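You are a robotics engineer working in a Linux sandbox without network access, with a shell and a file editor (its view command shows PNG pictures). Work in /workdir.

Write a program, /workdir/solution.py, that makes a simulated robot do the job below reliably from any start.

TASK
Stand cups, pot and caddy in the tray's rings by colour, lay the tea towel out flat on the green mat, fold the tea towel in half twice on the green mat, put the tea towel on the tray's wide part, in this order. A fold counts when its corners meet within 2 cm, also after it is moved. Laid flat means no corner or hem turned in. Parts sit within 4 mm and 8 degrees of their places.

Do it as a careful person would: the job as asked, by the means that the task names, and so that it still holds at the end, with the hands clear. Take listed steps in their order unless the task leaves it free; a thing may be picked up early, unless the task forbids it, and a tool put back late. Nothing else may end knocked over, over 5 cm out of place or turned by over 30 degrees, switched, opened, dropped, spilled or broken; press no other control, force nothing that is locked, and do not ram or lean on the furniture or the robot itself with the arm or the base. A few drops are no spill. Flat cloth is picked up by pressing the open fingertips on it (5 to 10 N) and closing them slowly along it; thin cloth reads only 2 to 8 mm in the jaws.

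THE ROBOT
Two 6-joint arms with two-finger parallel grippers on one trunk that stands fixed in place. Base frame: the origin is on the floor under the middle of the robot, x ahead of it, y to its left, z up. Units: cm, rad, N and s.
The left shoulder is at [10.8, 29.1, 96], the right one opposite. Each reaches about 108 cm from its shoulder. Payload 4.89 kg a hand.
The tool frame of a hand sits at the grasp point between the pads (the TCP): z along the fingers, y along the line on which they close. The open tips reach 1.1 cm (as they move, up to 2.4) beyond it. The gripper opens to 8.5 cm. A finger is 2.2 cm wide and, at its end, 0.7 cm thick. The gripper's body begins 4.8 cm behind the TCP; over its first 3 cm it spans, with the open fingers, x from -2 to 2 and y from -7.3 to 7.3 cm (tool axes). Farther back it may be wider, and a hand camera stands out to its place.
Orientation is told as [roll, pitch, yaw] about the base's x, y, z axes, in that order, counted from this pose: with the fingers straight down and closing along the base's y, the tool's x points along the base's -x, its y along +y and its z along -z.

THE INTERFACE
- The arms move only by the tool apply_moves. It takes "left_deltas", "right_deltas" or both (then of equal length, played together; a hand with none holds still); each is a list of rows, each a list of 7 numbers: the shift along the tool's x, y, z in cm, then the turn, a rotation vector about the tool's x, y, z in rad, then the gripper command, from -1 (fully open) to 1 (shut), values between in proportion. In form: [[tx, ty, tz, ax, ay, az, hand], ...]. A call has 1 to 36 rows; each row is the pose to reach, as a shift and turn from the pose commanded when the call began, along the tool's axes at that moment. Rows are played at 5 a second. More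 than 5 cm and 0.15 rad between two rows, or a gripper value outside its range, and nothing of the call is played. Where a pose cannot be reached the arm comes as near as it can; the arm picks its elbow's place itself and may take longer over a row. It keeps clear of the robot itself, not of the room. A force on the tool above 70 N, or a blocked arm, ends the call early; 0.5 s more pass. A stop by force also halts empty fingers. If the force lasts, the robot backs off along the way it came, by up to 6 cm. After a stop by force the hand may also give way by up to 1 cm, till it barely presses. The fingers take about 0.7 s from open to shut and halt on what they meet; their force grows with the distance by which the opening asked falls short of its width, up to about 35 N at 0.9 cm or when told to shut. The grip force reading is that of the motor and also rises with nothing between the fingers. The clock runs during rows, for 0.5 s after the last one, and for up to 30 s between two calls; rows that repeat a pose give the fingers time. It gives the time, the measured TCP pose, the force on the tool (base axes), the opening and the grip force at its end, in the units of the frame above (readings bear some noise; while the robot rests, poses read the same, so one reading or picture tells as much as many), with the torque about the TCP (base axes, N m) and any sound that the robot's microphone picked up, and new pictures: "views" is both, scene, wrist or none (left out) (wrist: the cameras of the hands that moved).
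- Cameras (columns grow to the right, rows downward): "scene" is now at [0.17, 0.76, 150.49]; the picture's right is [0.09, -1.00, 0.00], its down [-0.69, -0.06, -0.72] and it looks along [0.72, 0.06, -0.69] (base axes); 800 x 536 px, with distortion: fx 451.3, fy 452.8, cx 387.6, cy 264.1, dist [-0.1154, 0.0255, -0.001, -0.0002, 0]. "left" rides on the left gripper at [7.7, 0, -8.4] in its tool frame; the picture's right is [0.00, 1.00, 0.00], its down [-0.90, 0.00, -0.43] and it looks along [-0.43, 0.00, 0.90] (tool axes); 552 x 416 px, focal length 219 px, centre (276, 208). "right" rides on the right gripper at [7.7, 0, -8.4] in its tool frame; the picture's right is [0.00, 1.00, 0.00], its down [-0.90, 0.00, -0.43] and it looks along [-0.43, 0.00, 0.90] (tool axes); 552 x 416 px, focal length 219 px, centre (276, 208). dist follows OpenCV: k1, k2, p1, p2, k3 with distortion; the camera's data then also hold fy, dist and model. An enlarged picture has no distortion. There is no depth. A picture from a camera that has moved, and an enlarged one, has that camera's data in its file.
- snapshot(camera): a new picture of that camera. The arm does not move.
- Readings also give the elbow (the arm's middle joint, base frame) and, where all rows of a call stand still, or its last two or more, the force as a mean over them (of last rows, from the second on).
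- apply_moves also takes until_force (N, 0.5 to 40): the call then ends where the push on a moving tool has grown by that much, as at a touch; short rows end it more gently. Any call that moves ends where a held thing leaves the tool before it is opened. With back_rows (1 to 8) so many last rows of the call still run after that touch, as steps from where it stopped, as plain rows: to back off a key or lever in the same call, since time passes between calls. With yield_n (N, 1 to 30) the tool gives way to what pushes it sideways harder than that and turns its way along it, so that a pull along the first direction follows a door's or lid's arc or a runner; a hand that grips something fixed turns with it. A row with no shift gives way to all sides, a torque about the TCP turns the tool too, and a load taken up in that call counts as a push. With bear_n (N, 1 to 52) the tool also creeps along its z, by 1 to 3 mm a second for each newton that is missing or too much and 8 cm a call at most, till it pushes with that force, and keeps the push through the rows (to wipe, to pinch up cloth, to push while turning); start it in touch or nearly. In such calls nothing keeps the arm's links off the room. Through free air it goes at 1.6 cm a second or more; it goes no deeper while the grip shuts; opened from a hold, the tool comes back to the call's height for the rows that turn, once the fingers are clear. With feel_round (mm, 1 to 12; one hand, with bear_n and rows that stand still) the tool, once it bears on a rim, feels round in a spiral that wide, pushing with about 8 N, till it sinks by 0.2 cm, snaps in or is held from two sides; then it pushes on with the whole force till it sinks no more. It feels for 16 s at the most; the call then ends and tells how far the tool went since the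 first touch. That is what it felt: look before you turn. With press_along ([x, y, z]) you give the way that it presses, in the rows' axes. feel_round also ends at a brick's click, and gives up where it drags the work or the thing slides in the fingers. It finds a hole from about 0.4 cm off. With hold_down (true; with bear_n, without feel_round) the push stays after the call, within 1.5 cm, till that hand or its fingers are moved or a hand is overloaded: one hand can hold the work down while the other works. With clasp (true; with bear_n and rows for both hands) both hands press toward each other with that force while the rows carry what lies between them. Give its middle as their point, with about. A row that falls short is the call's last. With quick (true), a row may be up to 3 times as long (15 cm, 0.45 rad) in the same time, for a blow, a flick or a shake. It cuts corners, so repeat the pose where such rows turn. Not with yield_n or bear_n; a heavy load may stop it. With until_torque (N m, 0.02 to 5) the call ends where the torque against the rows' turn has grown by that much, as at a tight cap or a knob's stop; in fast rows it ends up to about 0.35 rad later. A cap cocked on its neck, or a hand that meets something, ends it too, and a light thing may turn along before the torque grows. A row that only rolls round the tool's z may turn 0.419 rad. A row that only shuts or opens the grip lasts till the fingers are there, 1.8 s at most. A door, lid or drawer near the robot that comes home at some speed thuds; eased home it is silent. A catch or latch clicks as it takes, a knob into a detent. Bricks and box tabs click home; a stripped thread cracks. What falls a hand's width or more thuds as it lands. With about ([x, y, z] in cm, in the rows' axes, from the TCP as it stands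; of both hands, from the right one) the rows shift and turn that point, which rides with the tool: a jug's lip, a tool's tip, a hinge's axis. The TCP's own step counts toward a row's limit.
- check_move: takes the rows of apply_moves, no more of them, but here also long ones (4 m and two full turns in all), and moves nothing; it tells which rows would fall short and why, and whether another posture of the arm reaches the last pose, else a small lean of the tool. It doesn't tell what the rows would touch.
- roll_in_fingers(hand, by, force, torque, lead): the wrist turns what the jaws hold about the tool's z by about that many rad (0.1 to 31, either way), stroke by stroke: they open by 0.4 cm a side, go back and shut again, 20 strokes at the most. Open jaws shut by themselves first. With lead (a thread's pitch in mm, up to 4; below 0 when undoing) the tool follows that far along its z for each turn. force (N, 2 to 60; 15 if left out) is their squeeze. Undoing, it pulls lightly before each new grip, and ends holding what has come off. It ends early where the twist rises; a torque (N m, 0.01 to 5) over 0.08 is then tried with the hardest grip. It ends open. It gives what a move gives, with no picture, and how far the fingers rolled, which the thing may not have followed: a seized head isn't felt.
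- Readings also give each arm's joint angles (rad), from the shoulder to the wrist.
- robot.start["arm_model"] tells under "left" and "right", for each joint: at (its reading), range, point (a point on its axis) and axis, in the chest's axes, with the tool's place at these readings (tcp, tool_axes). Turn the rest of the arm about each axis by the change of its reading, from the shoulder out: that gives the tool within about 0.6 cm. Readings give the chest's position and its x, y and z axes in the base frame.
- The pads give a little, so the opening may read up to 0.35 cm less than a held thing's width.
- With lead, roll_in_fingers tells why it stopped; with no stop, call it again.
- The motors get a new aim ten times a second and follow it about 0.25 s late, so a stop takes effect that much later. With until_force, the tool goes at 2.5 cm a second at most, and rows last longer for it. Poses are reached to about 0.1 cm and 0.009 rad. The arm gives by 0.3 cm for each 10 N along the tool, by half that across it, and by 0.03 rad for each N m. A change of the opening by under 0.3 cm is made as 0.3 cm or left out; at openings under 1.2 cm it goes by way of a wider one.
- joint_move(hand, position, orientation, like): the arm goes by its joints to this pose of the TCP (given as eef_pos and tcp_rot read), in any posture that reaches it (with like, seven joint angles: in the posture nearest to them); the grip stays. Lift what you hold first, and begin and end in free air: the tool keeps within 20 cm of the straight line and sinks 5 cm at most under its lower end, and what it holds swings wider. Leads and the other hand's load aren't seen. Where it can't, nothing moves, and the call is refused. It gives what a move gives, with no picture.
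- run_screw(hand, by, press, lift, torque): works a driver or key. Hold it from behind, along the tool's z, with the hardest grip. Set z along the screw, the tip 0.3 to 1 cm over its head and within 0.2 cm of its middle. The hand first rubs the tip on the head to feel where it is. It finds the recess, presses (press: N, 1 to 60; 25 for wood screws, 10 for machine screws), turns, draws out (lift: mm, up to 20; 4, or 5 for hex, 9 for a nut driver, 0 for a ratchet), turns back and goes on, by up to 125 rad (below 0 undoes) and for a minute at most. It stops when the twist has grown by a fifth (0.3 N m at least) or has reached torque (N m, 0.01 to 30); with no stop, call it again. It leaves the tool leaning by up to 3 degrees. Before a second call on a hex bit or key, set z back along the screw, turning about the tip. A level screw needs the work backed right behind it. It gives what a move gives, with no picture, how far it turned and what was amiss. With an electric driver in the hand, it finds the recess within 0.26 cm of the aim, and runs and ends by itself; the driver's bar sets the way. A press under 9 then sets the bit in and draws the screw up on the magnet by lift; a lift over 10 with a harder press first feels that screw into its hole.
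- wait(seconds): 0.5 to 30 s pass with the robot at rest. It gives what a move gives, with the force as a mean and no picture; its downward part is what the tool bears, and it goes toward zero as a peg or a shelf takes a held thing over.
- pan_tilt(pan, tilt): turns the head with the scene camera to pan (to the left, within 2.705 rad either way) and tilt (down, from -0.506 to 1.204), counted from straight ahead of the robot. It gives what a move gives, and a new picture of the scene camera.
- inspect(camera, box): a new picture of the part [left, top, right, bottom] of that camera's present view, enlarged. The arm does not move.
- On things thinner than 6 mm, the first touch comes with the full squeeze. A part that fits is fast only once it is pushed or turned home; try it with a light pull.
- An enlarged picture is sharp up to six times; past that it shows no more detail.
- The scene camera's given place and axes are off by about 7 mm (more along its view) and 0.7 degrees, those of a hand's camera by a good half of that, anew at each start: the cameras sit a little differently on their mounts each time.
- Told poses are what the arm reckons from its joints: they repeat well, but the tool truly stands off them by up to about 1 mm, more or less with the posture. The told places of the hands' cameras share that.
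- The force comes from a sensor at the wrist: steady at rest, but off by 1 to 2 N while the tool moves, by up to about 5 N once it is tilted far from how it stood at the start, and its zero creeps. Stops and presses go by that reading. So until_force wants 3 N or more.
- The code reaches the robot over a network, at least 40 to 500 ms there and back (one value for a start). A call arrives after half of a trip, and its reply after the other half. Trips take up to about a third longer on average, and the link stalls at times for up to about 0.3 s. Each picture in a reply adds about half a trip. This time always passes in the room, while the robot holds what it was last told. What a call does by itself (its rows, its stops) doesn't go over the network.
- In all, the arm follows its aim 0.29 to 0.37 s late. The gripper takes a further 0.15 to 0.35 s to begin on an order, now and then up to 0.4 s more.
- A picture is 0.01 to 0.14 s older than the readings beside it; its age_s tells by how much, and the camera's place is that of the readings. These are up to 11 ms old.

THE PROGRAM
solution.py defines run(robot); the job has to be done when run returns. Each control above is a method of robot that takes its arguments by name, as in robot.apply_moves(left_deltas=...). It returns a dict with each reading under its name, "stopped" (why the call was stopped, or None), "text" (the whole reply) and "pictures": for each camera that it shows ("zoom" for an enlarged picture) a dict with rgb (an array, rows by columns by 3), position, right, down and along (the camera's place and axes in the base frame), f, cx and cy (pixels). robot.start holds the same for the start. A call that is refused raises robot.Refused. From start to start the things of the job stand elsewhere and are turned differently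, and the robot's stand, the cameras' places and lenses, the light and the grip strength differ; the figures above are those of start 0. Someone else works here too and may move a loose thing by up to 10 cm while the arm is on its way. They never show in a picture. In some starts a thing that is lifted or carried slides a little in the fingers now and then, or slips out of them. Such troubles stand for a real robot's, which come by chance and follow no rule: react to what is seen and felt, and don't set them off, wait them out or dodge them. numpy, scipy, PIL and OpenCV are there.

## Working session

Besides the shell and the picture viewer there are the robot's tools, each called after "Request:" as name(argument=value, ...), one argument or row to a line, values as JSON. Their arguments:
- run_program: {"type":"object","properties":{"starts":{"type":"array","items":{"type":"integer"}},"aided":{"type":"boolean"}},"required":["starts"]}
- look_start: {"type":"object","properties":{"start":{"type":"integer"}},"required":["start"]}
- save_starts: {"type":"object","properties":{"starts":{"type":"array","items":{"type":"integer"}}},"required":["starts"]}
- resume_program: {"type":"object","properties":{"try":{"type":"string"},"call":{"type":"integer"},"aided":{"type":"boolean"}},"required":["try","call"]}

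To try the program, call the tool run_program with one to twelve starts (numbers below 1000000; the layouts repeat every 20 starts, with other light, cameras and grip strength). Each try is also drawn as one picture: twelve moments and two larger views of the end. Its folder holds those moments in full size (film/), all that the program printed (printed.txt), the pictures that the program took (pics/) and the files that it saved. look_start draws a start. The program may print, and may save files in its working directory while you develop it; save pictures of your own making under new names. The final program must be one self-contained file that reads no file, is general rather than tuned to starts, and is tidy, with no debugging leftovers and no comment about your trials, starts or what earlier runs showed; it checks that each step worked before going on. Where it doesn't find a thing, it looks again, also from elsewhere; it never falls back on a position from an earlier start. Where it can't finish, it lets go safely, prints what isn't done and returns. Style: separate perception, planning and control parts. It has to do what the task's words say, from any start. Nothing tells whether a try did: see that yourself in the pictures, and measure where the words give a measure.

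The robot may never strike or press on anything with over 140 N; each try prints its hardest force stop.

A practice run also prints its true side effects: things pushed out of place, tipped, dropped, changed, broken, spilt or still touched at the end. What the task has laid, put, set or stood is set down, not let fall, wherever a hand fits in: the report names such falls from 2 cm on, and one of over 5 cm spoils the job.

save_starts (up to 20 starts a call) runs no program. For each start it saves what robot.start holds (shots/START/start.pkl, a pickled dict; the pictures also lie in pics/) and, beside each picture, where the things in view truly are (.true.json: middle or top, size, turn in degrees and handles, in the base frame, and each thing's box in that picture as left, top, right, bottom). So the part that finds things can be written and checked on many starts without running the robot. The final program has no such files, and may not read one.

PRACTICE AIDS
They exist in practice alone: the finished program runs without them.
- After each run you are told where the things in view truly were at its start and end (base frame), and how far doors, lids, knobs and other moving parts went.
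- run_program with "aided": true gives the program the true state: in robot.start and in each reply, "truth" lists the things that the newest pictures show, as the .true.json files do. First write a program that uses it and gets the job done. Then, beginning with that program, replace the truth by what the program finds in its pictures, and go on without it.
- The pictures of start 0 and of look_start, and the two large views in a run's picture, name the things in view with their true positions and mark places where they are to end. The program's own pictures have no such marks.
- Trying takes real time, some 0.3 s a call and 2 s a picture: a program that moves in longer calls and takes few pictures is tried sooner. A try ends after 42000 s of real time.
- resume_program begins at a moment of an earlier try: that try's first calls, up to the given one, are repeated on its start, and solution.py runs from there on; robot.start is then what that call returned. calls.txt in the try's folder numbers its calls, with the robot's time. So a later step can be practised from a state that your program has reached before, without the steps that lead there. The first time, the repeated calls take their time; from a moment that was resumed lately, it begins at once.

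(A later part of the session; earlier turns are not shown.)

View /workdir/tmp/m.png

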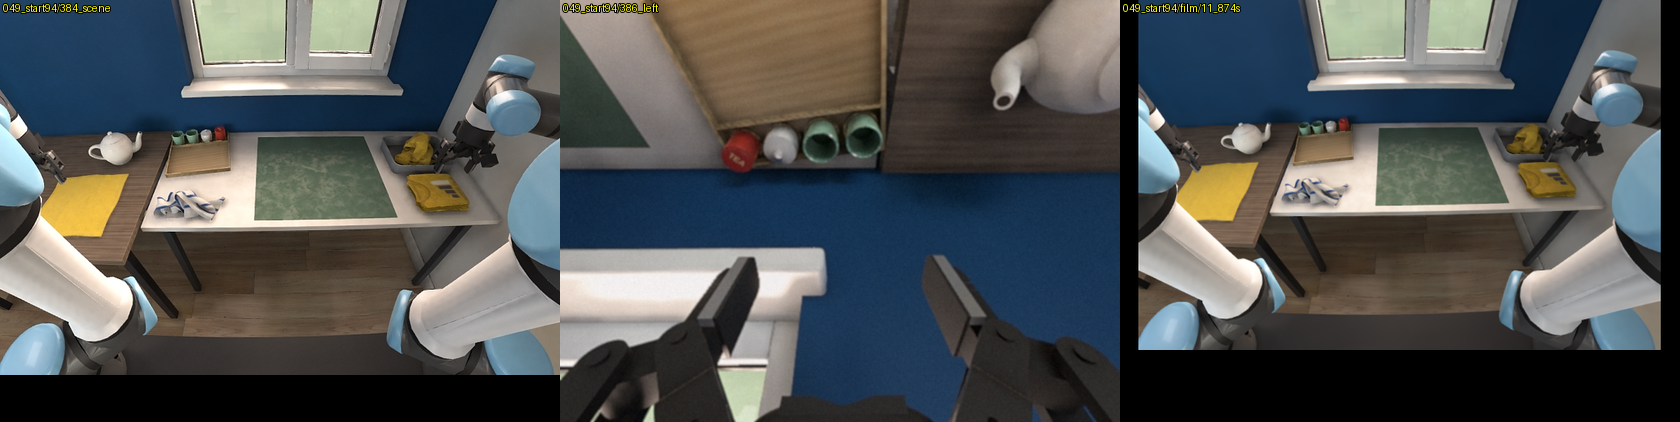

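```bash
cd /workdir; wc -l src/*.py; cat build.sh
```

```text
    17 src/00_head.py
   195 src/10_geometry.py
   143 src/20_camera.py
   138 src/22_mat.py
   132 src/24_outlines.py
   367 src/26_things.py
   206 src/30_towel.py
   122 src/40_reach.py
   196 src/42_grasps.py
   151 src/44_pinches.py
    91 src/45_strokes.py
   110 src/46_tracks.py
    92 src/47_tow.py
   153 src/60_rig.py
   122 src/62_cloth.py
   113 src/70_table.py
   231 src/72_tea_set.py
   122 src/74_towel.py
   133 src/75_flat.py
   168 src/76_folds.py
    34 src/90_run.py
  3036 total
#!/bin/bash
# ./build.sh -> final solution.py ; ./build.sh dev [extra.py] -> with logging wrapper
cd /workdir
cat src/*.py > solution.py
if [ "$1" = dev ]; then
  sed '/^#EXTRA#/,$d' exp/dev.py >> solution.py
  shift; for f in "$@"; do cat "$f" >> solution.py; done
  sed '1,/^#EXTRA#/d' exp/dev.py >> solution.py
fi
python3 -m py_compile solution.py && wc -l solution.py; rm -rf __pycache__
```

```bash
cd /workdir; cat src/70_table.py src/74_towel.py
```

```text
# ======================================================================================
# The job: getting to know the table
# ======================================================================================

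@dataclass
class Table:
    z: float
    mat: Rectangle
    edge_x: float = None

    @property
    def clear_z(self):
        """The height at which a hand passes over everything on the table."""
        return self.z + 13.0

    @property
    def near_x(self):
        return self.mat.centre[0] - self.mat.width / 2

    @property
    def farthest_x(self):
        """How far ahead a raised hand may go: the window sill juts out over the table's back."""
        return self.mat.centre[0] + self.mat.width / 2 - 3.0

    @property
    def left_y(self):
        return self.mat.centre[1] + self.mat.length / 2

    @property
    def tray_side(self):
        """The corners of the region that holds the tray, the things and the heaped towel."""
        return self.mat.centre + (-32.0, 0.0), self.mat.centre + (32.0, 75.0)

    @property
    def things_side(self):
        """The part of that region which is the table's own top."""
        return self.mat.centre + (-31.0, 0.0), self.mat.centre + (31.0, 68.0)

    @property
    def other_side(self):
        return self.mat.centre + (-34.0, -50.0), self.mat.centre + (34.0, 0.0)


def locate_mat(rig, variant):
    """The table with its rough height, and the head's view of it."""
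    place = ((60.0, -15.0), (68.0, -35.0), (62.0, 0.0))[variant % 3]
    rig.move({"left": [PARKED["left"]], "right": [Pose(at_height(place, 108.0))]})
    from_hand = rig.look("right")
    rig.park(HANDS)
    if variant:
        rig.turn_head(0.15 * (-1) ** variant, 0.8)
    from_head = rig.look("scene")
    z = guess_table_height(from_head, from_hand)
    mat = z and find_mat(from_head, z)
    if not mat:
        raise Trouble("the green mat was not found")
    return Table(z, mat), from_head


def touch_table(rig, table):
    """The table's exact height, felt with the fingertips on the mat."""
    def tip_at(z):
        return Pose.placing(tip_reach(3.0) * UP, at_height(table.mat.point(-0.3, 0.4), z), 0.0, (0, 0))

    rig.preset(["right"], 3.0)
    rig.go("right", tip_at(max(table.z + 15, rig.tip("right")[2] - 15)))
    if not rig.go_until_touch("right", tip_at(table.z - 10), pace=0.45):
        raise Trouble("the table was not felt under the mat")
    z = rig.tip("right")[2]
    rig.rise(["right"], z + 15)
    return z


def calibrate_cameras(rig, table, variant):
    """Finds each camera's colour cast and true mounting, and with them the exact table."""
    targets = {"right": table.mat.point(-0.4, 0.45), "left": table.mat.point(0.75, 0.4)}
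    pictures = {hand: [] for hand in targets}
    rig.preset(HANDS, FULLY_OPEN)
    for standoff, yaw, tilt in ((36, 1.1, -0.15), (30, 0.4, 0.4), (44, 0.0, 0.0), (38, -1.1, -0.1)):
        rig.move({hand: [rig.arms[hand].viewpoint(at_height(target, table.z), standoff + 2 * variant,
                                                  yaw, tilt)] for hand, target in targets.items()})
        for hand in targets:
            pictures[hand].append(rig.picture(hand))
    rig.park(HANDS)
    pictures["scene"] = [rig.picture("scene", at_height(table.mat.corners(3.0), table.z))]
    mat = table.mat
    for camera, shots in pictures.items():
        opening = FULLY_OPEN if camera in HANDS else None
        white = colour_cast([View(shot, opening=opening) for shot in shots], mat, table.z)
        mount, mat, misfit = calibrate_mount(shots, white, opening, mat, table.z)
        if misfit > 1.0:
            raise Trouble(f"the {camera} camera does not show the mat's edges clearly")
        rig.whites[camera], rig.mounts[camera] = white, mount
    edge_x = table_edge_x([rig.view("right", shot) for shot in pictures["right"]], mat, table.z)
    if edge_x is None:
        raise Trouble("the table's near edge was not found")
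    return Table(table.z, mat, edge_x)


def measure_table(rig):
    """Finds the table and the mat and calibrates the cameras; from other places if need be."""
    for variant in range(4):
        try:
            table, view = locate_mat(rig, variant)
            table.z = touch_table(rig, table)
            table.mat = find_mat(view, table.z) or table.mat
            return calibrate_cameras(rig, table, variant)
        except Trouble as trouble:
            print(f"Looking again: {trouble}.")
            rig.rise(HANDS, PARKED["right"].position[2])
    raise Trouble("the table and the mat could not be measured")


# ======================================================================================
# The job: bringing the towel onto the mat and spreading it
# ======================================================================================

def flat_middle(table):
    """Where the spread towel's middle is meant to be: on the mat's near part, in easy reach."""
    return np.array([table.near_x + 4.0 + TOWEL_WIDTH / 2, table.mat.centre[1]])


def look_at_mat(rig, table):
    """The towel as the right hand's camera sees it from above the mat; once it is spread, the head
    checks its corners too."""
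    def seen_by(camera):
        return TowelView(rig.look(camera, at_height(frame.corners(), table.z)), table.mat, table.z, is_green)

    middle = flat_middle(table) + 1.5 * AHEAD
    rig.move({"left": [Pose([table.near_x + 5.0, table.left_y + 22.0, table.z + 24.0], -0.6)],
              "right": [rig.arms["right"].viewpoint(at_height(middle, table.z), 52.0)]})
    frame = Rectangle(middle + 2.0 * AHEAD, LEFTWARD, table.mat.length + 4, 48.0)
    towel = seen_by("right")
    if towel.is_spread():
        towel.compare_corners(seen_by("scene"))
    return towel


def draw_out(rig, table, hand, pinch):
    """Lifts the pinched towel till it hangs freely and draws it out across the mat."""
    other = HANDS[1 - HANDS.index(hand)]
    hang = math.hypot(TOWEL_LENGTH, TOWEL_WIDTH) - 3.0
    travel = hang + (7.0 if hand == "left" else 0.0)  # the table is free only on the tray's side
    last = np.array([table.near_x + 7.0, table.mat.centre[1] - SIDE[hand] * 20.5])
    turned = turn_between(pinch.ridge, TRAIL[hand])
    rig.rise([other], table.z + 20, BRISK)
    rig.park([other])
    carry_cloth(rig, {hand: [
        pinch.at(pinch.spot, table.z + 12), pinch.at(pinch.spot, table.z + hang + 1, turned / 2),
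        *(pinch.at(last + (travel - gone) * TRAIL[hand], table.z + height, turned)
          for gone, height in laying_track(hang - 1.0, travel, 1.6))]}, 4.0)
    release_cloth(rig, [hand], table.clear_z)


def fetch_towel(rig, table, tea_set, misses):
    """Brings the towel onto the mat from wherever the head sees its stripes."""
    rig.park(HANDS)
    view = rig.look("scene")
    seen = {"left": stripe_spots(view, *table.tray_side, table.z + 2.0),
            "right": stripe_spots(view, *table.other_side, table.z + 2.0)}
    hand = "right" if len(seen["right"]) > 2 * len(seen["left"]) + 10 else "left"
    middle = seen[hand].mean(axis=0) if len(seen[hand]) > 3 else np.mean(table.tray_side, axis=0)
    for standoff in (46.0, 30.0):
        rig.go(hand, rig.arms[hand].viewpoint(at_height(middle, table.z), standoff, 0.0, -0.2))
        spots = stripe_spots(rig.look(hand), middle - 30, middle + 30, table.z + 1.0, 0.25)
        if len(spots) < 40:
            raise Trouble("the towel was not found")
        middle = spots[SIDE[hand] * (spots[:, 1] - np.median(spots[:, 1])) >= 0].mean(axis=0)
    pinch = plan_fetch(rig.arms, hand, spots, tea_set.obstacles_for(None), misses)
    if pinch is None:
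        raise Trouble("the fingers cannot get at the towel")
    misses.places.append(pinch.spot)
    take_cloth(rig, {hand: pinch}, table.clear_z)
    draw_out(rig, table, hand, pinch)


def spread_out(rig, table, pinches, way):
    """Lifts the towel with both hands, pulls it taut and lays it out.

    Returns the way it went, or None if it turned out to be held by its diagonal. Then it is laid
    toward the robot, with its tips drawn in so that they stay on the mat.
    """
    take_cloth(rig, pinches, table.clear_z)
    hold, hang, travel, middle = Hold(pinches), TOWEL_WIDTH - 3.4, 38.0, flat_middle(table)
    hold.span -= 1.5
    carry_cloth(rig, hold.paths(hold.lifting(middle, math.pi / 2, table.z, hang + 2.8)), 4.0)
    hold.span = pull_taut(rig, math.hypot(TOWEL_LENGTH, TOWEL_WIDTH), 0.3) - 0.5
    by_diagonal = hold.span > TOWEL_LENGTH
    way = -AHEAD if by_diagonal else way
    stations = [(middle + (gone - travel + 16.0) * way, table.z + height, math.pi / 2)
                for gone, height in laying_track(hang, travel, 2.0, 16.0)]
    carry_cloth(rig, hold.paths(stations[:1]), STEADY)
    carry_cloth(rig, hold.paths(stations[1:]), STEADY)
    if by_diagonal:
        hold.span = TOWEL_LENGTH - 1.0
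        carry_cloth(rig, hold.paths(stations[-1:]), GENTLE)
    release_cloth(rig, HANDS, table.clear_z)
    return None if by_diagonal else way


def open_further(rig, table, towel, misses, ways):
    """Takes the towel on the mat by two tips if two are far enough apart, else by one.

    Returns the way in which both hands laid it out by a hem, if they did. `ways` lists that for
    the lifts so far; what has been tried several times over makes way for something else.
    """
    repeated = [way for way in ways[-2:] if way is not None]
    pinches, way = plan_spread(rig.arms, towel, table.z, misses, sum(repeated, np.zeros(2)) / 3)
    if pinches and (towel.is_open or len(ways) % 6):
        misses.places += [pinch.spot for pinch in pinches.values()]
        return spread_out(rig, table, pinches, way)
    lift = plan_lift(rig.arms, towel, table.z, misses)
    if lift is None:
        raise Trouble("no tip of the towel is within reach")
    hand, pinch = lift
    misses.places.append(pinch.spot)
    take_cloth(rig, {hand: pinch}, table.clear_z)
    draw_out(rig, table, hand, pinch)
    return None


def free_hands(rig, table):
    """After a mishap: lets go of the towel, laying it down first if a hand has it in the air."""
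    aloft = [hand for hand in HANDS if holds_cloth(rig, hand) and rig.tip(hand)[2] > table.z + 4][:1]
    release_cloth(rig, [hand for hand in HANDS if hand not in aloft and (
        holds_cloth(rig, hand) or rig.tip(hand)[2] < table.z + 6)], table.clear_z)
    for hand in aloft:
        over_table = np.maximum(rig.tip(hand)[:2], (table.near_x + 8.0, -math.inf))
        pinch = Pinch(rig.arms[hand], over_table, TRAIL[hand], 0.0, rig.pose(hand))
        try:
            draw_out(rig, table, hand, pinch)
        except Trouble:
            release_cloth(rig, [hand], table.clear_z)
```

```bash
cd /workdir; cat src/30_towel.py src/75_flat.py src/76_folds.py src/90_run.py
```

```text
# ======================================================================================
# Perception: the towel
# ======================================================================================

TOWEL_LENGTH, TOWEL_WIDTH = 43.3, 29.4
TOWEL_AREA = TOWEL_LENGTH * TOWEL_WIDTH
STRIPE_PITCH, STRIPE_WIDTH = 4.92, 1.03
CORNER_LEEWAY = 0.85


def thin_blue(rgb, seen, cell):
    """Which cells of a top view are blue and too narrow for anything but a stripe."""
    blue = is_blue(rgb) & seen
    return blue & ~opened(blue, 2.0 / cell)


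def stripe_spots(view, low, high, z, spacing=2.0):
    """Places at height z in a region where the towel's blue stripes are seen."""
    top = TopView(view, low, high, z, 0.25)
    stripes = thin_blue(top.rgb, top.seen, top.cell)
    spots = top.grid[stripes & heaviest_patch(closed(stripes, 12), stripes)]
    return spacing * np.unique(np.rint(spots / spacing), axis=0)


def stripes_end(spots, outward):
    """Where the stripes of a heap end on one side, and the way that they run there."""
    near_end = spots[spots @ outward > (spots @ outward).max() - 5.0]
    gaps = (near_end[:, None] - near_end).reshape(-1, 2)
    gaps = gaps[np.linalg.norm(gaps, axis=1) < 3.0]
    way = np.linalg.eigh(gaps.T @ gaps + 0.1 * len(gaps) * np.outer(outward, outward))[1][:, 1]
    way = way * np.sign(way @ outward)
    last = near_end[near_end @ way > (near_end @ way).max() - 3.0] @ left_of(way)
    return (near_end @ way).max() * way + (last.min() + last.max()) / 2 * left_of(way), way


@dataclass(eq=False)
class Tip:
    """A point of the towel's outline that juts out, with the directions of its two edges.

    likeness (0 to 1) tells how much it looks like one of the towel's own corners; then
    `along` follows the long hem.
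    """
    place: np.ndarray
    along: np.ndarray
    across: np.ndarray
    likeness: float


@dataclass
class Corner:
    """Where a corner of the spread towel belongs, and how far inward of that the cloth begins."""
    place: np.ndarray
    inward: np.ndarray
    lack: float

    @property
    def is_turned_in(self):
        return self.lack > CORNER_LEEWAY


class TowelView:
    """The towel's outline and stripes, as one view shows them on a plain, level ground."""

    CELL = 0.15

    def __init__(self, view, ground, z, has_ground_colour):
        corners = ground.corners(2.0)
        self.top = top = TopView(view, corners.min(axis=0), corners.max(axis=0), z + 0.15, self.CELL)
        rgb = cv2.GaussianBlur(top.rgb, (0, 0), 0.8)
        within = (ground.margin(top.grid) > 0.35) & top.seen
        self.stripes = thin_blue(rgb, within, self.CELL)
        self.bare = has_ground_colour(rgb) & within
        if self.bare.any():
            tints = np.stack(chroma(rgb), axis=-1)
            usual = np.median(tints[self.bare], axis=0)
            self.bare &= tints @ usual > usual @ usual / 2
        cloth = heaviest_patch(opened(within & ~self.bare, 2), self.stripes)
        self.outline = self.trace_outline(cloth) if (cloth & self.stripes).any() else np.zeros((0, 2))
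        cloth = np.zeros(cloth.shape, np.uint8)
        if len(self.outline):
            self.outline = self.sharpened(self.outline, view, z + 0.15)
            cv2.fillPoly(cloth, [np.int32(np.rint((self.outline - top.low) / self.CELL))[:, ::-1]], 1)
        self.area = cloth.sum() * self.CELL ** 2
        self.is_open = self.area > 0.75 * TOWEL_AREA
        self.depth = (ndimage.distance_transform_edt(cloth)
                      - ndimage.distance_transform_edt(1 - cloth)) * self.CELL

    def trace_outline(self, cloth, step=0.2):
        """Evenly spaced points round the cloth, counterclockwise."""
        contours = cv2.findContours(np.uint8(cloth), cv2.RETR_EXTERNAL, cv2.CHAIN_APPROX_NONE)[0]
        points = self.top.place(max(contours, key=len)[::-1, 0, ::-1])
        points = ndimage.gaussian_filter1d(points, 1.0, axis=0, mode="wrap")
        if cv2.contourArea(np.float32(points), oriented=True) < 0:
            points = points[::-1]
        travelled = np.r_[0, np.cumsum(np.linalg.norm(np.diff(points, axis=0), axis=1))]
        stations = np.arange(0, travelled[-1], step)
        return np.stack([np.interp(stations, travelled, axis) for axis in points.T], axis=1)

    @staticmethod
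    def sharpened(outline, view, z):
        """The outline, moved sideways to where the picture changes most steeply."""
        tangents = ndimage.gaussian_filter1d(outline, 2.0, axis=0, order=1, mode="wrap")
        normals = tangents[:, ::-1] * (1, -1) / (np.linalg.norm(tangents, axis=1)[:, None] + 1e-9)
        offsets = np.arange(-0.9, 0.61, 0.05)
        colours = view.sample(view.rgb, at_height(
            outline[:, None] + offsets[:, None] * normals[:, None], z))[0]
        steepness = np.linalg.norm(ndimage.gaussian_filter1d(colours, 1.5, axis=1, order=1), axis=2)
        shifts = offsets[np.argmax(steepness * (np.abs(offsets + 0.1) < 0.45), axis=1)]
        return outline + ndimage.median_filter(shifts, 7, mode="wrap")[:, None] * normals

    def quadrangle(self):
        return Quadrangle.fitting(self.outline)

    def corners(self):
        """The quadrangle's corners, each with how much of it is missing from the outline."""
        corners = []
        for place, following in self.quadrangle.sides:
            ways = np.array([rotated(unit(following - place), angle)
                             for angle in np.linspace(0.35, 1.22, 30)])
            lacks = ((self.outline - place) @ ways.T).min(axis=0)
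            corners.append(Corner(place, ways[np.argmax(lacks)], lacks.max()))
        return corners

    @property
    def corner_lack(self):
        return max(corner.lack for corner in self.corners)

    def compare_corners(self, other):
        """Takes in a view from another side: a corner that stands up may look whole from one."""
        if other.area > 0.9 * self.area:
            for corner, same in zip(self.corners, other.corners):
                corner.lack = max(corner.lack, same.lack)

    @property
    def hem_lack(self):
        """How much of its width is missing, as when a long hem is turned in."""
        return TOWEL_WIDTH - self.quadrangle.depths.min()

    def is_spread(self, hem_leeway=1.0):
        """Whether the towel shows its full size, with at most small corners turned in."""
        if self.area < (0.985 - 0.035 * hem_leeway) * TOWEL_AREA:
            return False
        outline = self.quadrangle
        lack = max(TOWEL_LENGTH - outline.breadths.min(), outline.misfit(self.outline))
        return lack < 1.0 and self.hem_lack < hem_leeway and self.corner_lack < 3.6

    def is_folded_to(self, length, width, leeway):
        """Whether the outline is that of layers which lie on each other and have this size."""
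        if self.area < 0.85 * length * width:
            return False
        outline = self.quadrangle
        shorter, longer = sorted((outline.depths, outline.breadths), key=sum)
        return max(*(longer - length), *(shorter - width), outline.misfit(self.outline)) < leeway

    def stripe_normals(self):
        """The direction across each stripe as a complex number of twice its angle; else zero."""
        dx, dy = np.gradient(ndimage.gaussian_filter(np.float32(self.stripes), 2.0))
        doubled = ndimage.gaussian_filter((dx + 1j * dy) ** 2, 4.0)
        return self.stripes * doubled / (np.abs(doubled) + 1e-9)

    def striped_share(self, start, end):
        """The share of a line beside which stripes run along it, as they do by an open long hem."""
        across = left_of(unit(end - start))
        normals = self.top.lookup(self.stripe_normals, np.linspace(start, end, 24)[2:-2, None]
                                  + np.arange(-5.5, 5.6, 0.3)[:, None] * across)
        return ((normals / complex(*across) ** 2).real > 0.8).any(axis=1).mean()

    def tips(self):
        """The outline's jutting points."""
        ahead, behind = (np.roll(self.outline, shift, axis=0) - self.outline for shift in (-10, 10))
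        angles = (np.arctan2(*behind.T[::-1]) - np.arctan2(*ahead.T[::-1])) % (2 * math.pi)
        sharpest = (angles == ndimage.minimum_filter1d(angles, 15, mode="wrap")) & (angles < 2.35)
        return [self.tip_at(index) for index in np.flatnonzero(sharpest)]

    def tip_at(self, index):
        """The tip at a point of the outline, read as the kind of corner that it resembles most."""
        sides = [self.outline.take(index + way * np.arange(3, 19), axis=0, mode="wrap")
                 for way in (1, -1)]
        lines = [(side.mean(axis=0), unit(side[8:].mean(axis=0) - side[:8].mean(axis=0)))
                 for side in sides]
        (a, first), (b, second) = lines
        crossing = a + first * np.linalg.lstsq(np.c_[first, -second], b - a, rcond=None)[0][0]
        place = crossing if distance(crossing, self.outline[index]) < 0.8 else self.outline[index]
        bend = max(np.abs((side - middle) @ left_of(way)).max()
                   for side, (middle, way) in zip(sides, lines))
        squareness = math.exp(-(first @ second / 0.45) ** 2 - (bend / 0.5) ** 2)
        squareness *= self.top.lookup(self.bare, place - 0.7 * unit(first + second))
        return max((Tip(place, along, across, squareness * self.match(place, along, across, blue_hem))
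                    for along, across in ((first, second), (second, first))
                    for blue_hem in (True, False)), key=lambda tip: tip.likeness)

    def match(self, corner, along, across, blue_hem):
        """How well (0 to 1) the stripes next to a point are those at a corner of the towel."""
        def blue_at(depths):
            runs = np.linspace(0.6, 3.6, 11)[:, None, None]
            return self.top.lookup(self.stripes, corner + runs * along + depths[:, None] * across)

        white_width = TOWEL_WIDTH % STRIPE_PITCH - STRIPE_WIDTH
        stripe = (0.0 if blue_hem else white_width) + STRIPE_WIDTH * np.array([0.15, 0.5, 0.85])
        gap = (STRIPE_WIDTH if blue_hem else 0.0) + np.linspace(0.5, white_width - 0.7, 6)
        return float(blue_at(stripe).any(axis=1).mean() * (1 - blue_at(gap).mean()) ** 4)


# ======================================================================================
# The job: laying the towel flat. Each step takes a look at it and returns a new one.
# ======================================================================================

def lies_spread(towel, table, hem_leeway=1.0):
    """Whether the towel shows its full size and lies across the mat, within easy reach."""
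    return (towel.is_spread(hem_leeway) and abs(towel.quadrangle.bearing - math.pi / 2) < 0.35
            and towel.quadrangle.point(0, 0)[0] < flat_middle(table)[0] + 6.0)


def lies_flat(towel, table, corner_leeway=CORNER_LEEWAY):
    return lies_spread(towel, table) and towel.corner_lack <= corner_leeway


def slide_into_place(rig, table, towel, way):
    goal = flat_middle(table) + TOWEL_WIDTH / 2 * way
    slide_cloth(rig, plan_slide(rig.arms, towel, way, goal[0], table.z), PINCH_OPENING, table.clear_z)
    return look_at_mat(rig, table)


def roll_out_hems(rig, table, towel, first_way):
    """Slides a nearly open towel to and fro until no long hem is turned under."""
    for way, least_share in ((first_way, 0.7), (-first_way, 0.87), (first_way, 0.87)):
        if lies_spread(towel, table) or towel.area < least_share * TOWEL_AREA:
            break
        towel = slide_into_place(rig, table, towel, way)
    return towel


def hang_over_edge(rig, table, towel, overhang, middle_y):
    strokes = plan_overhang(rig.arms, towel.quadrangle, table.edge_x, overhang, middle_y, table.z + 0.15)
    slide_cloth(rig, strokes, WIDE_OPENING, table.clear_z)
    return look_at_mat(rig, table)


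def smooth_corners(rig, table, towel):
    """Lays down corners that stand up, which hardly shows from above, or that lie on top."""
    if not towel.is_spread():
        return towel
    for pair in ((3, 0), (2, 1)):
        corners = {hand: towel.corners[index] for hand, index in zip(HANDS, pair)}
        scoop_cloth(rig, {hand: plan_scoop(rig.arms[hand], corner,
                                           table.z + (0.1 if corner.is_turned_in else 0.4))
                          for hand, corner in corners.items()}, table.clear_z)
    return look_at_mat(rig, table)


def crimp_corners(rig, table, towel):
    """Pinches corners that keep springing up along their fold, which bends them the other way."""
    if not towel.is_spread():
        return towel
    for hand, corner in zip(("right", "right", "left", "left"), towel.corners):
        if corner.is_turned_in:
            stroke = plan_scoop(rig.arms[hand], corner, table.z + 0.1, astride=True)
            scoop_cloth(rig, {hand: stroke}, table.clear_z, crimp=True)
    return look_at_mat(rig, table)


def strip_near_hem(rig, table, towel):
    """Lets the near hem hang over the table's edge and draws it back over it, which turns it and
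    its corners out."""
    if towel.is_spread() and not any(towel.corners[index].is_turned_in for index in (0, 3)):
        return towel
    overhang = np.clip(2 * towel.hem_lack + 1.7, OVERHANG, 8.5)
    towel = hang_over_edge(rig, table, towel, overhang, table.mat.centre[1])
    return slide_into_place(rig, table, towel, AHEAD)


def bring_far_hem_near(rig, table, towel):
    """Turns the towel round on the mat if its far hem or a far corner is turned in."""
    if towel.is_spread() and not any(towel.corners[index].is_turned_in for index in (1, 2)):
        return towel
    for goal in (flat_middle(table) + 4.5 * AHEAD, flat_middle(table)):
        if towel.is_open:
            strokes = plan_quarter_turn(rig.arms, towel.quadrangle, goal, table.z)
            slide_cloth(rig, strokes, PINCH_OPENING, table.clear_z)
            towel = look_at_mat(rig, table)
    return roll_out_hems(rig, table, towel, -AHEAD)


def square_up(rig, table, towel):
    for _ in range(4):
        if lies_spread(towel, table) and towel.quadrangle.skew > 0.6:
            strokes = plan_squaring(rig.arms, towel.quadrangle, table.z)
            slide_cloth(rig, strokes, PINCH_OPENING, table.clear_z, 0.25)
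            towel = look_at_mat(rig, table)
    return towel


def make_neat(rig, table, towel, corner_leeway):
    """Turns a nearly spread towel's hems and corners out, squares it and smooths it."""
    for cure in (strip_near_hem, smooth_corners, bring_far_hem_near, strip_near_hem, smooth_corners,
                 crimp_corners, strip_near_hem, smooth_corners):
        if lies_spread(towel, table, 4.0) and not lies_flat(towel, table):
            towel = cure(rig, table, towel)
    for step in (square_up, smooth_corners):
        if lies_flat(towel, table, corner_leeway):
            towel = step(rig, table, towel)
    return towel


def lay_flat(rig, table, tea_set, deadline):
    """Works on the towel until a fresh look shows it flat and square; returns its outline.

    When time runs short, a corner that no cure keeps from curling up a little is put up with.
    """
    misses, ways, just_laid, setbacks = Misses(), [None], True, 0
    while rig.time < deadline and setbacks < 20:
        corner_leeway = CORNER_LEEWAY if rig.time < deadline - 600 else 2 * CORNER_LEEWAY
        try:
            towel = look_at_mat(rig, table)
            if just_laid:
                just_laid = False
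                if ways[-1] is not None:
                    towel = roll_out_hems(rig, table, towel, -ways[-1])
                towel = make_neat(rig, table, towel, corner_leeway)
            if lies_flat(towel, table, corner_leeway):
                if not lies_flat(towel, table):
                    print("A corner of the towel keeps curling up.")
                return towel.quadrangle
            if towel.area < 120:
                fetch_towel(rig, table, tea_set, misses)
                ways = [None]
            else:
                ways.append(open_further(rig, table, towel, misses, ways))
            misses, just_laid = Misses(), True
        except Trouble as trouble:
            print(f"Looking again: {trouble}.")
            free_hands(rig, table)
            setbacks += 1
    raise Trouble("the towel could not be laid flat")


# ======================================================================================
# The job: folding the towel in half twice
# ======================================================================================

def fold_first(rig, table, flat):
    """Halves the towel's length: lifts it by its middle line so that the halves hang together,
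    and lays them out with the crease on the left. Returns a new look at it.

    The hands lean with the cloth: round a sharp bend at the fingers, the halves would shift.
    """
    pinches = plan_crease(rig.arms, flat, table.z)
    take_cloth(rig, pinches, table.clear_z)
    hold, hang, lean = Hold(pinches), TOWEL_LENGTH / 2 - 0.7, 0.6
    hold.span -= 0.2
    travel, x, base = hang + 10.5, flat_middle(table)[0] - 1.5, rig.arms["right"].base
    in_reach = base[1] + math.sqrt(max(88.0 ** 2 - (x + hold.span / 2 - base[0]) ** 2, 0.0))
    first = np.array([x, np.clip(in_reach, table.mat.centre[1], table.left_y - 6.0) - travel])
    carry_cloth(rig, hold.paths(hold.lifting(first, math.pi, table.z, hang + 2.8)), STEADY)
    carry_cloth(rig, hold.paths([
        (first + gone * LEFTWARD, table.z + height, math.pi, -lean * min(gone / hang, 1.0) * LEFTWARD)
        for gone, height in laying_track(hang, travel, 1.0 + lean)[1:]]), 2.5)
    release_cloth(rig, HANDS, table.clear_z)
    half = look_at_mat(rig, table)
    if not half.is_folded_to(TOWEL_WIDTH, TOWEL_LENGTH / 2, 1.2) or half.corners[0].lack > 0.75:
        raise Trouble("the towel's corners do not meet after the first fold")
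    for corner in half.corners[:2]:
        scoop_cloth(rig, {"right": plan_scoop(rig.arms["right"], corner, table.z + 0.5)}, table.clear_z)
    return half


def grip_near_hems(rig, table, half):
    """Slides the half-folded towel till its near hems hang over the table's edge and takes both
    by their faces, which a pinch from above can't. Returns the grips."""
    goal = np.array([table.edge_x - OVERHANG + TOWEL_WIDTH,
                     min(table.left_y - 2.0 - TOWEL_LENGTH / 4, 0.0)])
    for _ in range(5):
        if half.area < 0.3 * TOWEL_AREA or abs(half.quadrangle.breadths[0] - TOWEL_LENGTH / 2) > 1.5:
            break
        outline = half.quadrangle
        if (np.abs(outline.point(1, 0) - goal) > (0.6, 2.0)).any() or abs(outline.heading) > 0.035:
            half = hang_over_edge(rig, table, half, OVERHANG, goal[1])
            continue
        grips = plan_hem_grips(outline.point(-1, 0)[1], outline.breadths[1] - 4.6, table.z)
        if take_hem(rig, grips, hem_approach(table.edge_x, OVERHANG + 0.1, 2.7, 0.42), table.clear_z):
            return grips
        half = look_at_mat(rig, table)
    raise Trouble("the half-folded towel's hems could not be gripped")


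def sight_far_corner(rig, table, hand, expected):
    """Where the far corner lies ahead of a hand that has the near one in the air."""
    axes = np.array([AHEAD, SIDE[hand] * LEFTWARD])
    patch = Rectangle(expected - (1.0, 1.2) @ axes, AHEAD, 12.0, 8.0)
    view = rig.look(hand, at_height(patch.corners(1.0), table.z))
    ahead, outward = axes @ (TowelView(view, patch, table.z + 0.15, is_green).outline - expected).T
    hem, side = ahead[outward < -1.2], outward[ahead > -4.0]
    if min(len(hem), len(side)) == 0 or max(abs(hem.max()), 1.5 * abs(side.max())) > 3.0:
        return expected
    return expected + [np.median(edge[edge > edge.max() - 0.8]) for edge in (hem, side)] @ axes


def fold_second(rig, table, half):
    """Halves the towel's width: carries the near hems over to the far ones. Returns a new look.

    Drawn taut toward the robot, the cloth's length up to the far hem tells how much of it the
    jaws hold. The open end's layers may lie a little apart; then their middle counts.
    """
    layers_apart = np.array([0.0, max(half.quadrangle.depths[0] - half.quadrangle.depths[1], 0.0)])
    grips = grip_near_hems(rig, table, half)
    taut_x, usual_length = max(table.edge_x - 6.2, NEAREST_TIP_X), TOWEL_WIDTH - 3.4
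    carry_cloth(rig, grip_paths(grips, [(taut_x, 3.0, 0.95, 0.0)]), GENTLE)
    stretch = pull_taut(rig, TOWEL_LENGTH / 2, 0.15) - 0.5 - grips["left"].lane + grips["right"].lane
    for hand, grip in grips.items():
        grip.lane += SIDE[hand] * stretch / 2
    crease_x, radius = taut_x + usual_length - TOWEL_WIDTH / 2, usual_length + 0.9 - TOWEL_WIDTH / 2
    carry_cloth(rig, grip_paths(grips, [(crease_x - 0.58 * radius, 0.58 * radius, 1.1, 0.0),
                                        (crease_x, 0.95 * radius, 1.55, 0.0)]), 1.5)
    expected = np.array([(taut_x + usual_length, grips[hand].lane + 2.0 * SIDE[hand]) for hand in HANDS])
    far = np.array([sight_far_corner(rig, table, *pair) for pair in zip(HANDS, expected)])
    for grip in grips.values():
        grip.lane += (far - expected)[1, 1]
    far_x = far[:, 0] - layers_apart / 2
    last_x = 2 * far_x - taut_x - TOWEL_WIDTH + 0.1
    pitch = steepest_pitch(rig.arms, grips, last_x, 1.9, 2.15)
    carry_cloth(rig, grip_paths(grips, [(last_x - 0.4 * radius, 0.6 * radius, min(pitch, 1.9), 0.0),
                                        (last_x, 1.9, pitch, 0.0)]), 1.2)
    opening, wiping = hem_release(last_x, pitch, far_x)
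    work_jaws(rig, grips, opening)
    rig.move(grip_paths(grips, wiping), 0.35)
    rig.rise(HANDS, table.clear_z)
    packet = look_at_mat(rig, table)
    if not packet.is_folded_to(TOWEL_LENGTH / 2, TOWEL_WIDTH / 2, 1.2):
        raise Trouble("the towel's corners do not meet after the second fold")
    return packet


# ======================================================================================
# The job: putting the folded towel on the tray
# ======================================================================================

TOWEL_TIME = 1500.0


def sight_tray(rig, table, tea_set):
    """Looks with the head whether the tray still stands where it did, and notes it if not."""
    view = rig.look("scene", at_height(tea_set.tray.footprint.corners(8.0), table.z))
    if refine_tray([view], tea_set.tray, tea_set.things)[1] < 0.35:
        tea_set.tray = find_tray([view], *table.tray_side, table.z) or tea_set.tray


def grip_closed_end(rig, table, packet, swing):
    """Turns and slides the packet till its closed end hangs over the table's edge, and takes that
    end by its faces. A pinch would raise a pleat and let the layers shift. Returns the grip."""
    middle, angle = packet.quadrangle.point(0, 0), packet.quadrangle.bearing - math.pi
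    goal_x = table.edge_x - PACKET_OVERHANG + TOWEL_LENGTH / 4
    for _ in range(5):
        if abs(middle[0] - goal_x) > 0.7 or abs(angle) > 0.06:
            stroke = plan_packet_overhang(rig.arms["left"], middle, angle, table.edge_x, table.z + 0.3)
            slide_cloth(rig, {"left": stroke}, WIDE_OPENING, table.clear_z)
        else:
            grip = FaceGrip(table.z, middle[1], swing, -1)
            approach = hem_approach(table.edge_x, PACKET_OVERHANG, 1.9, 0.33)
            if take_hem(rig, {"left": grip}, approach, table.clear_z):
                return grip
        packet = look_at_mat(rig, table)
        if packet.area < 0.1 * TOWEL_AREA or abs(packet.quadrangle.breadths[0] - TOWEL_WIDTH / 2) > 1.5:
            break
        angle = packet.quadrangle.heading
        middle = packet.quadrangle.point(1, 0) - TOWEL_LENGTH / 4 * heading(angle)
    raise Trouble("the folded towel could not be gripped")


def look_at_wide_part(rig, tray):
    place = tray.wide_part
    rig.preset(["left"], FULLY_OPEN)
    rig.go("left", rig.arms["left"].viewpoint(at_height(place.centre, tray.floor_z), 38.0))
    return TowelView(rig.look("left", at_height(place.corners(2.0), tray.floor_z)), place,
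                     tray.floor_z + 0.2, is_brownish)


def put_on_tray(rig, table, tea_set, packet):
    rig.park(HANDS)
    sight_tray(rig, table, tea_set)
    tow = plan_tow(rig.arms, tea_set.obstacles_for(None), table.edge_x, packet.quadrangle.point(0, 0)[1])
    held_y = grip_closed_end(rig, table, packet, tow.grip.swing).lane
    slide_held_cloth(rig, tow.lining_up(held_y), table.clear_z)
    carry_cloth(rig, grip_paths({"left": tow.grip}, tow.towing()), 1.2)
    work_jaws(rig, {"left": tow.grip}, tow.letting_go())
    release_cloth(rig, ["left"], table.clear_z)
    if not look_at_wide_part(rig, tea_set.tray).is_folded_to(TOWEL_LENGTH / 2, TOWEL_WIDTH / 2, 1.3):
        raise Trouble("the towel does not lie folded on the tray")


def fold_onto_tray(rig, table, tea_set):
    """Spreads, folds and moves the towel; begins anew if a fold or the move goes wrong."""
    deadline = rig.time + TOWEL_TIME
    while rig.time < deadline:
        flat = lay_flat(rig, table, tea_set, deadline)
        try:
            packet = fold_second(rig, table, fold_first(rig, table, flat))
            put_on_tray(rig, table, tea_set, packet)
            return
        except Trouble as trouble:
            print(f"Beginning anew with the towel: {trouble}.")
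            free_hands(rig, table)
    raise Trouble("the towel could not be folded and put on the tray")


# ======================================================================================
# The job as a whole
# ======================================================================================

def withdraw(rig):
    """Opens the jaws where they are and takes the hands up and away."""
    for hand in HANDS:
        try:
            if rig.asked[hand] < rig.opening(hand) - 0.07:
                rig.grip([hand], min(rig.opening(hand) + 2.0, FULLY_OPEN))
            rig.rise([hand], PARKED[hand].position[2] - 10.0)
            rig.park([hand])
        except Trouble as trouble:
            print(f"The {hand} hand could not be taken away: {trouble}.")


def run(robot):
    rig = Rig(robot)
    to_do = ["stand cups, pot and caddy in their rings",
             "spread the towel, fold it twice and put it on the tray",
             "make sure that cups, pot and caddy still stand in their rings"]
    try:
        table = measure_table(rig)
        tea_set = seat_tea_set(rig, table)
        del to_do[0]
        fold_onto_tray(rig, table, tea_set)
        del to_do[0]
        seat_tea_set(rig, table, tea_set)
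        print("Done.")
    except Trouble as trouble:
        print(f"Stopped: {trouble}. Not done: {'; '.join(to_do)}.")
    withdraw(rig)
```

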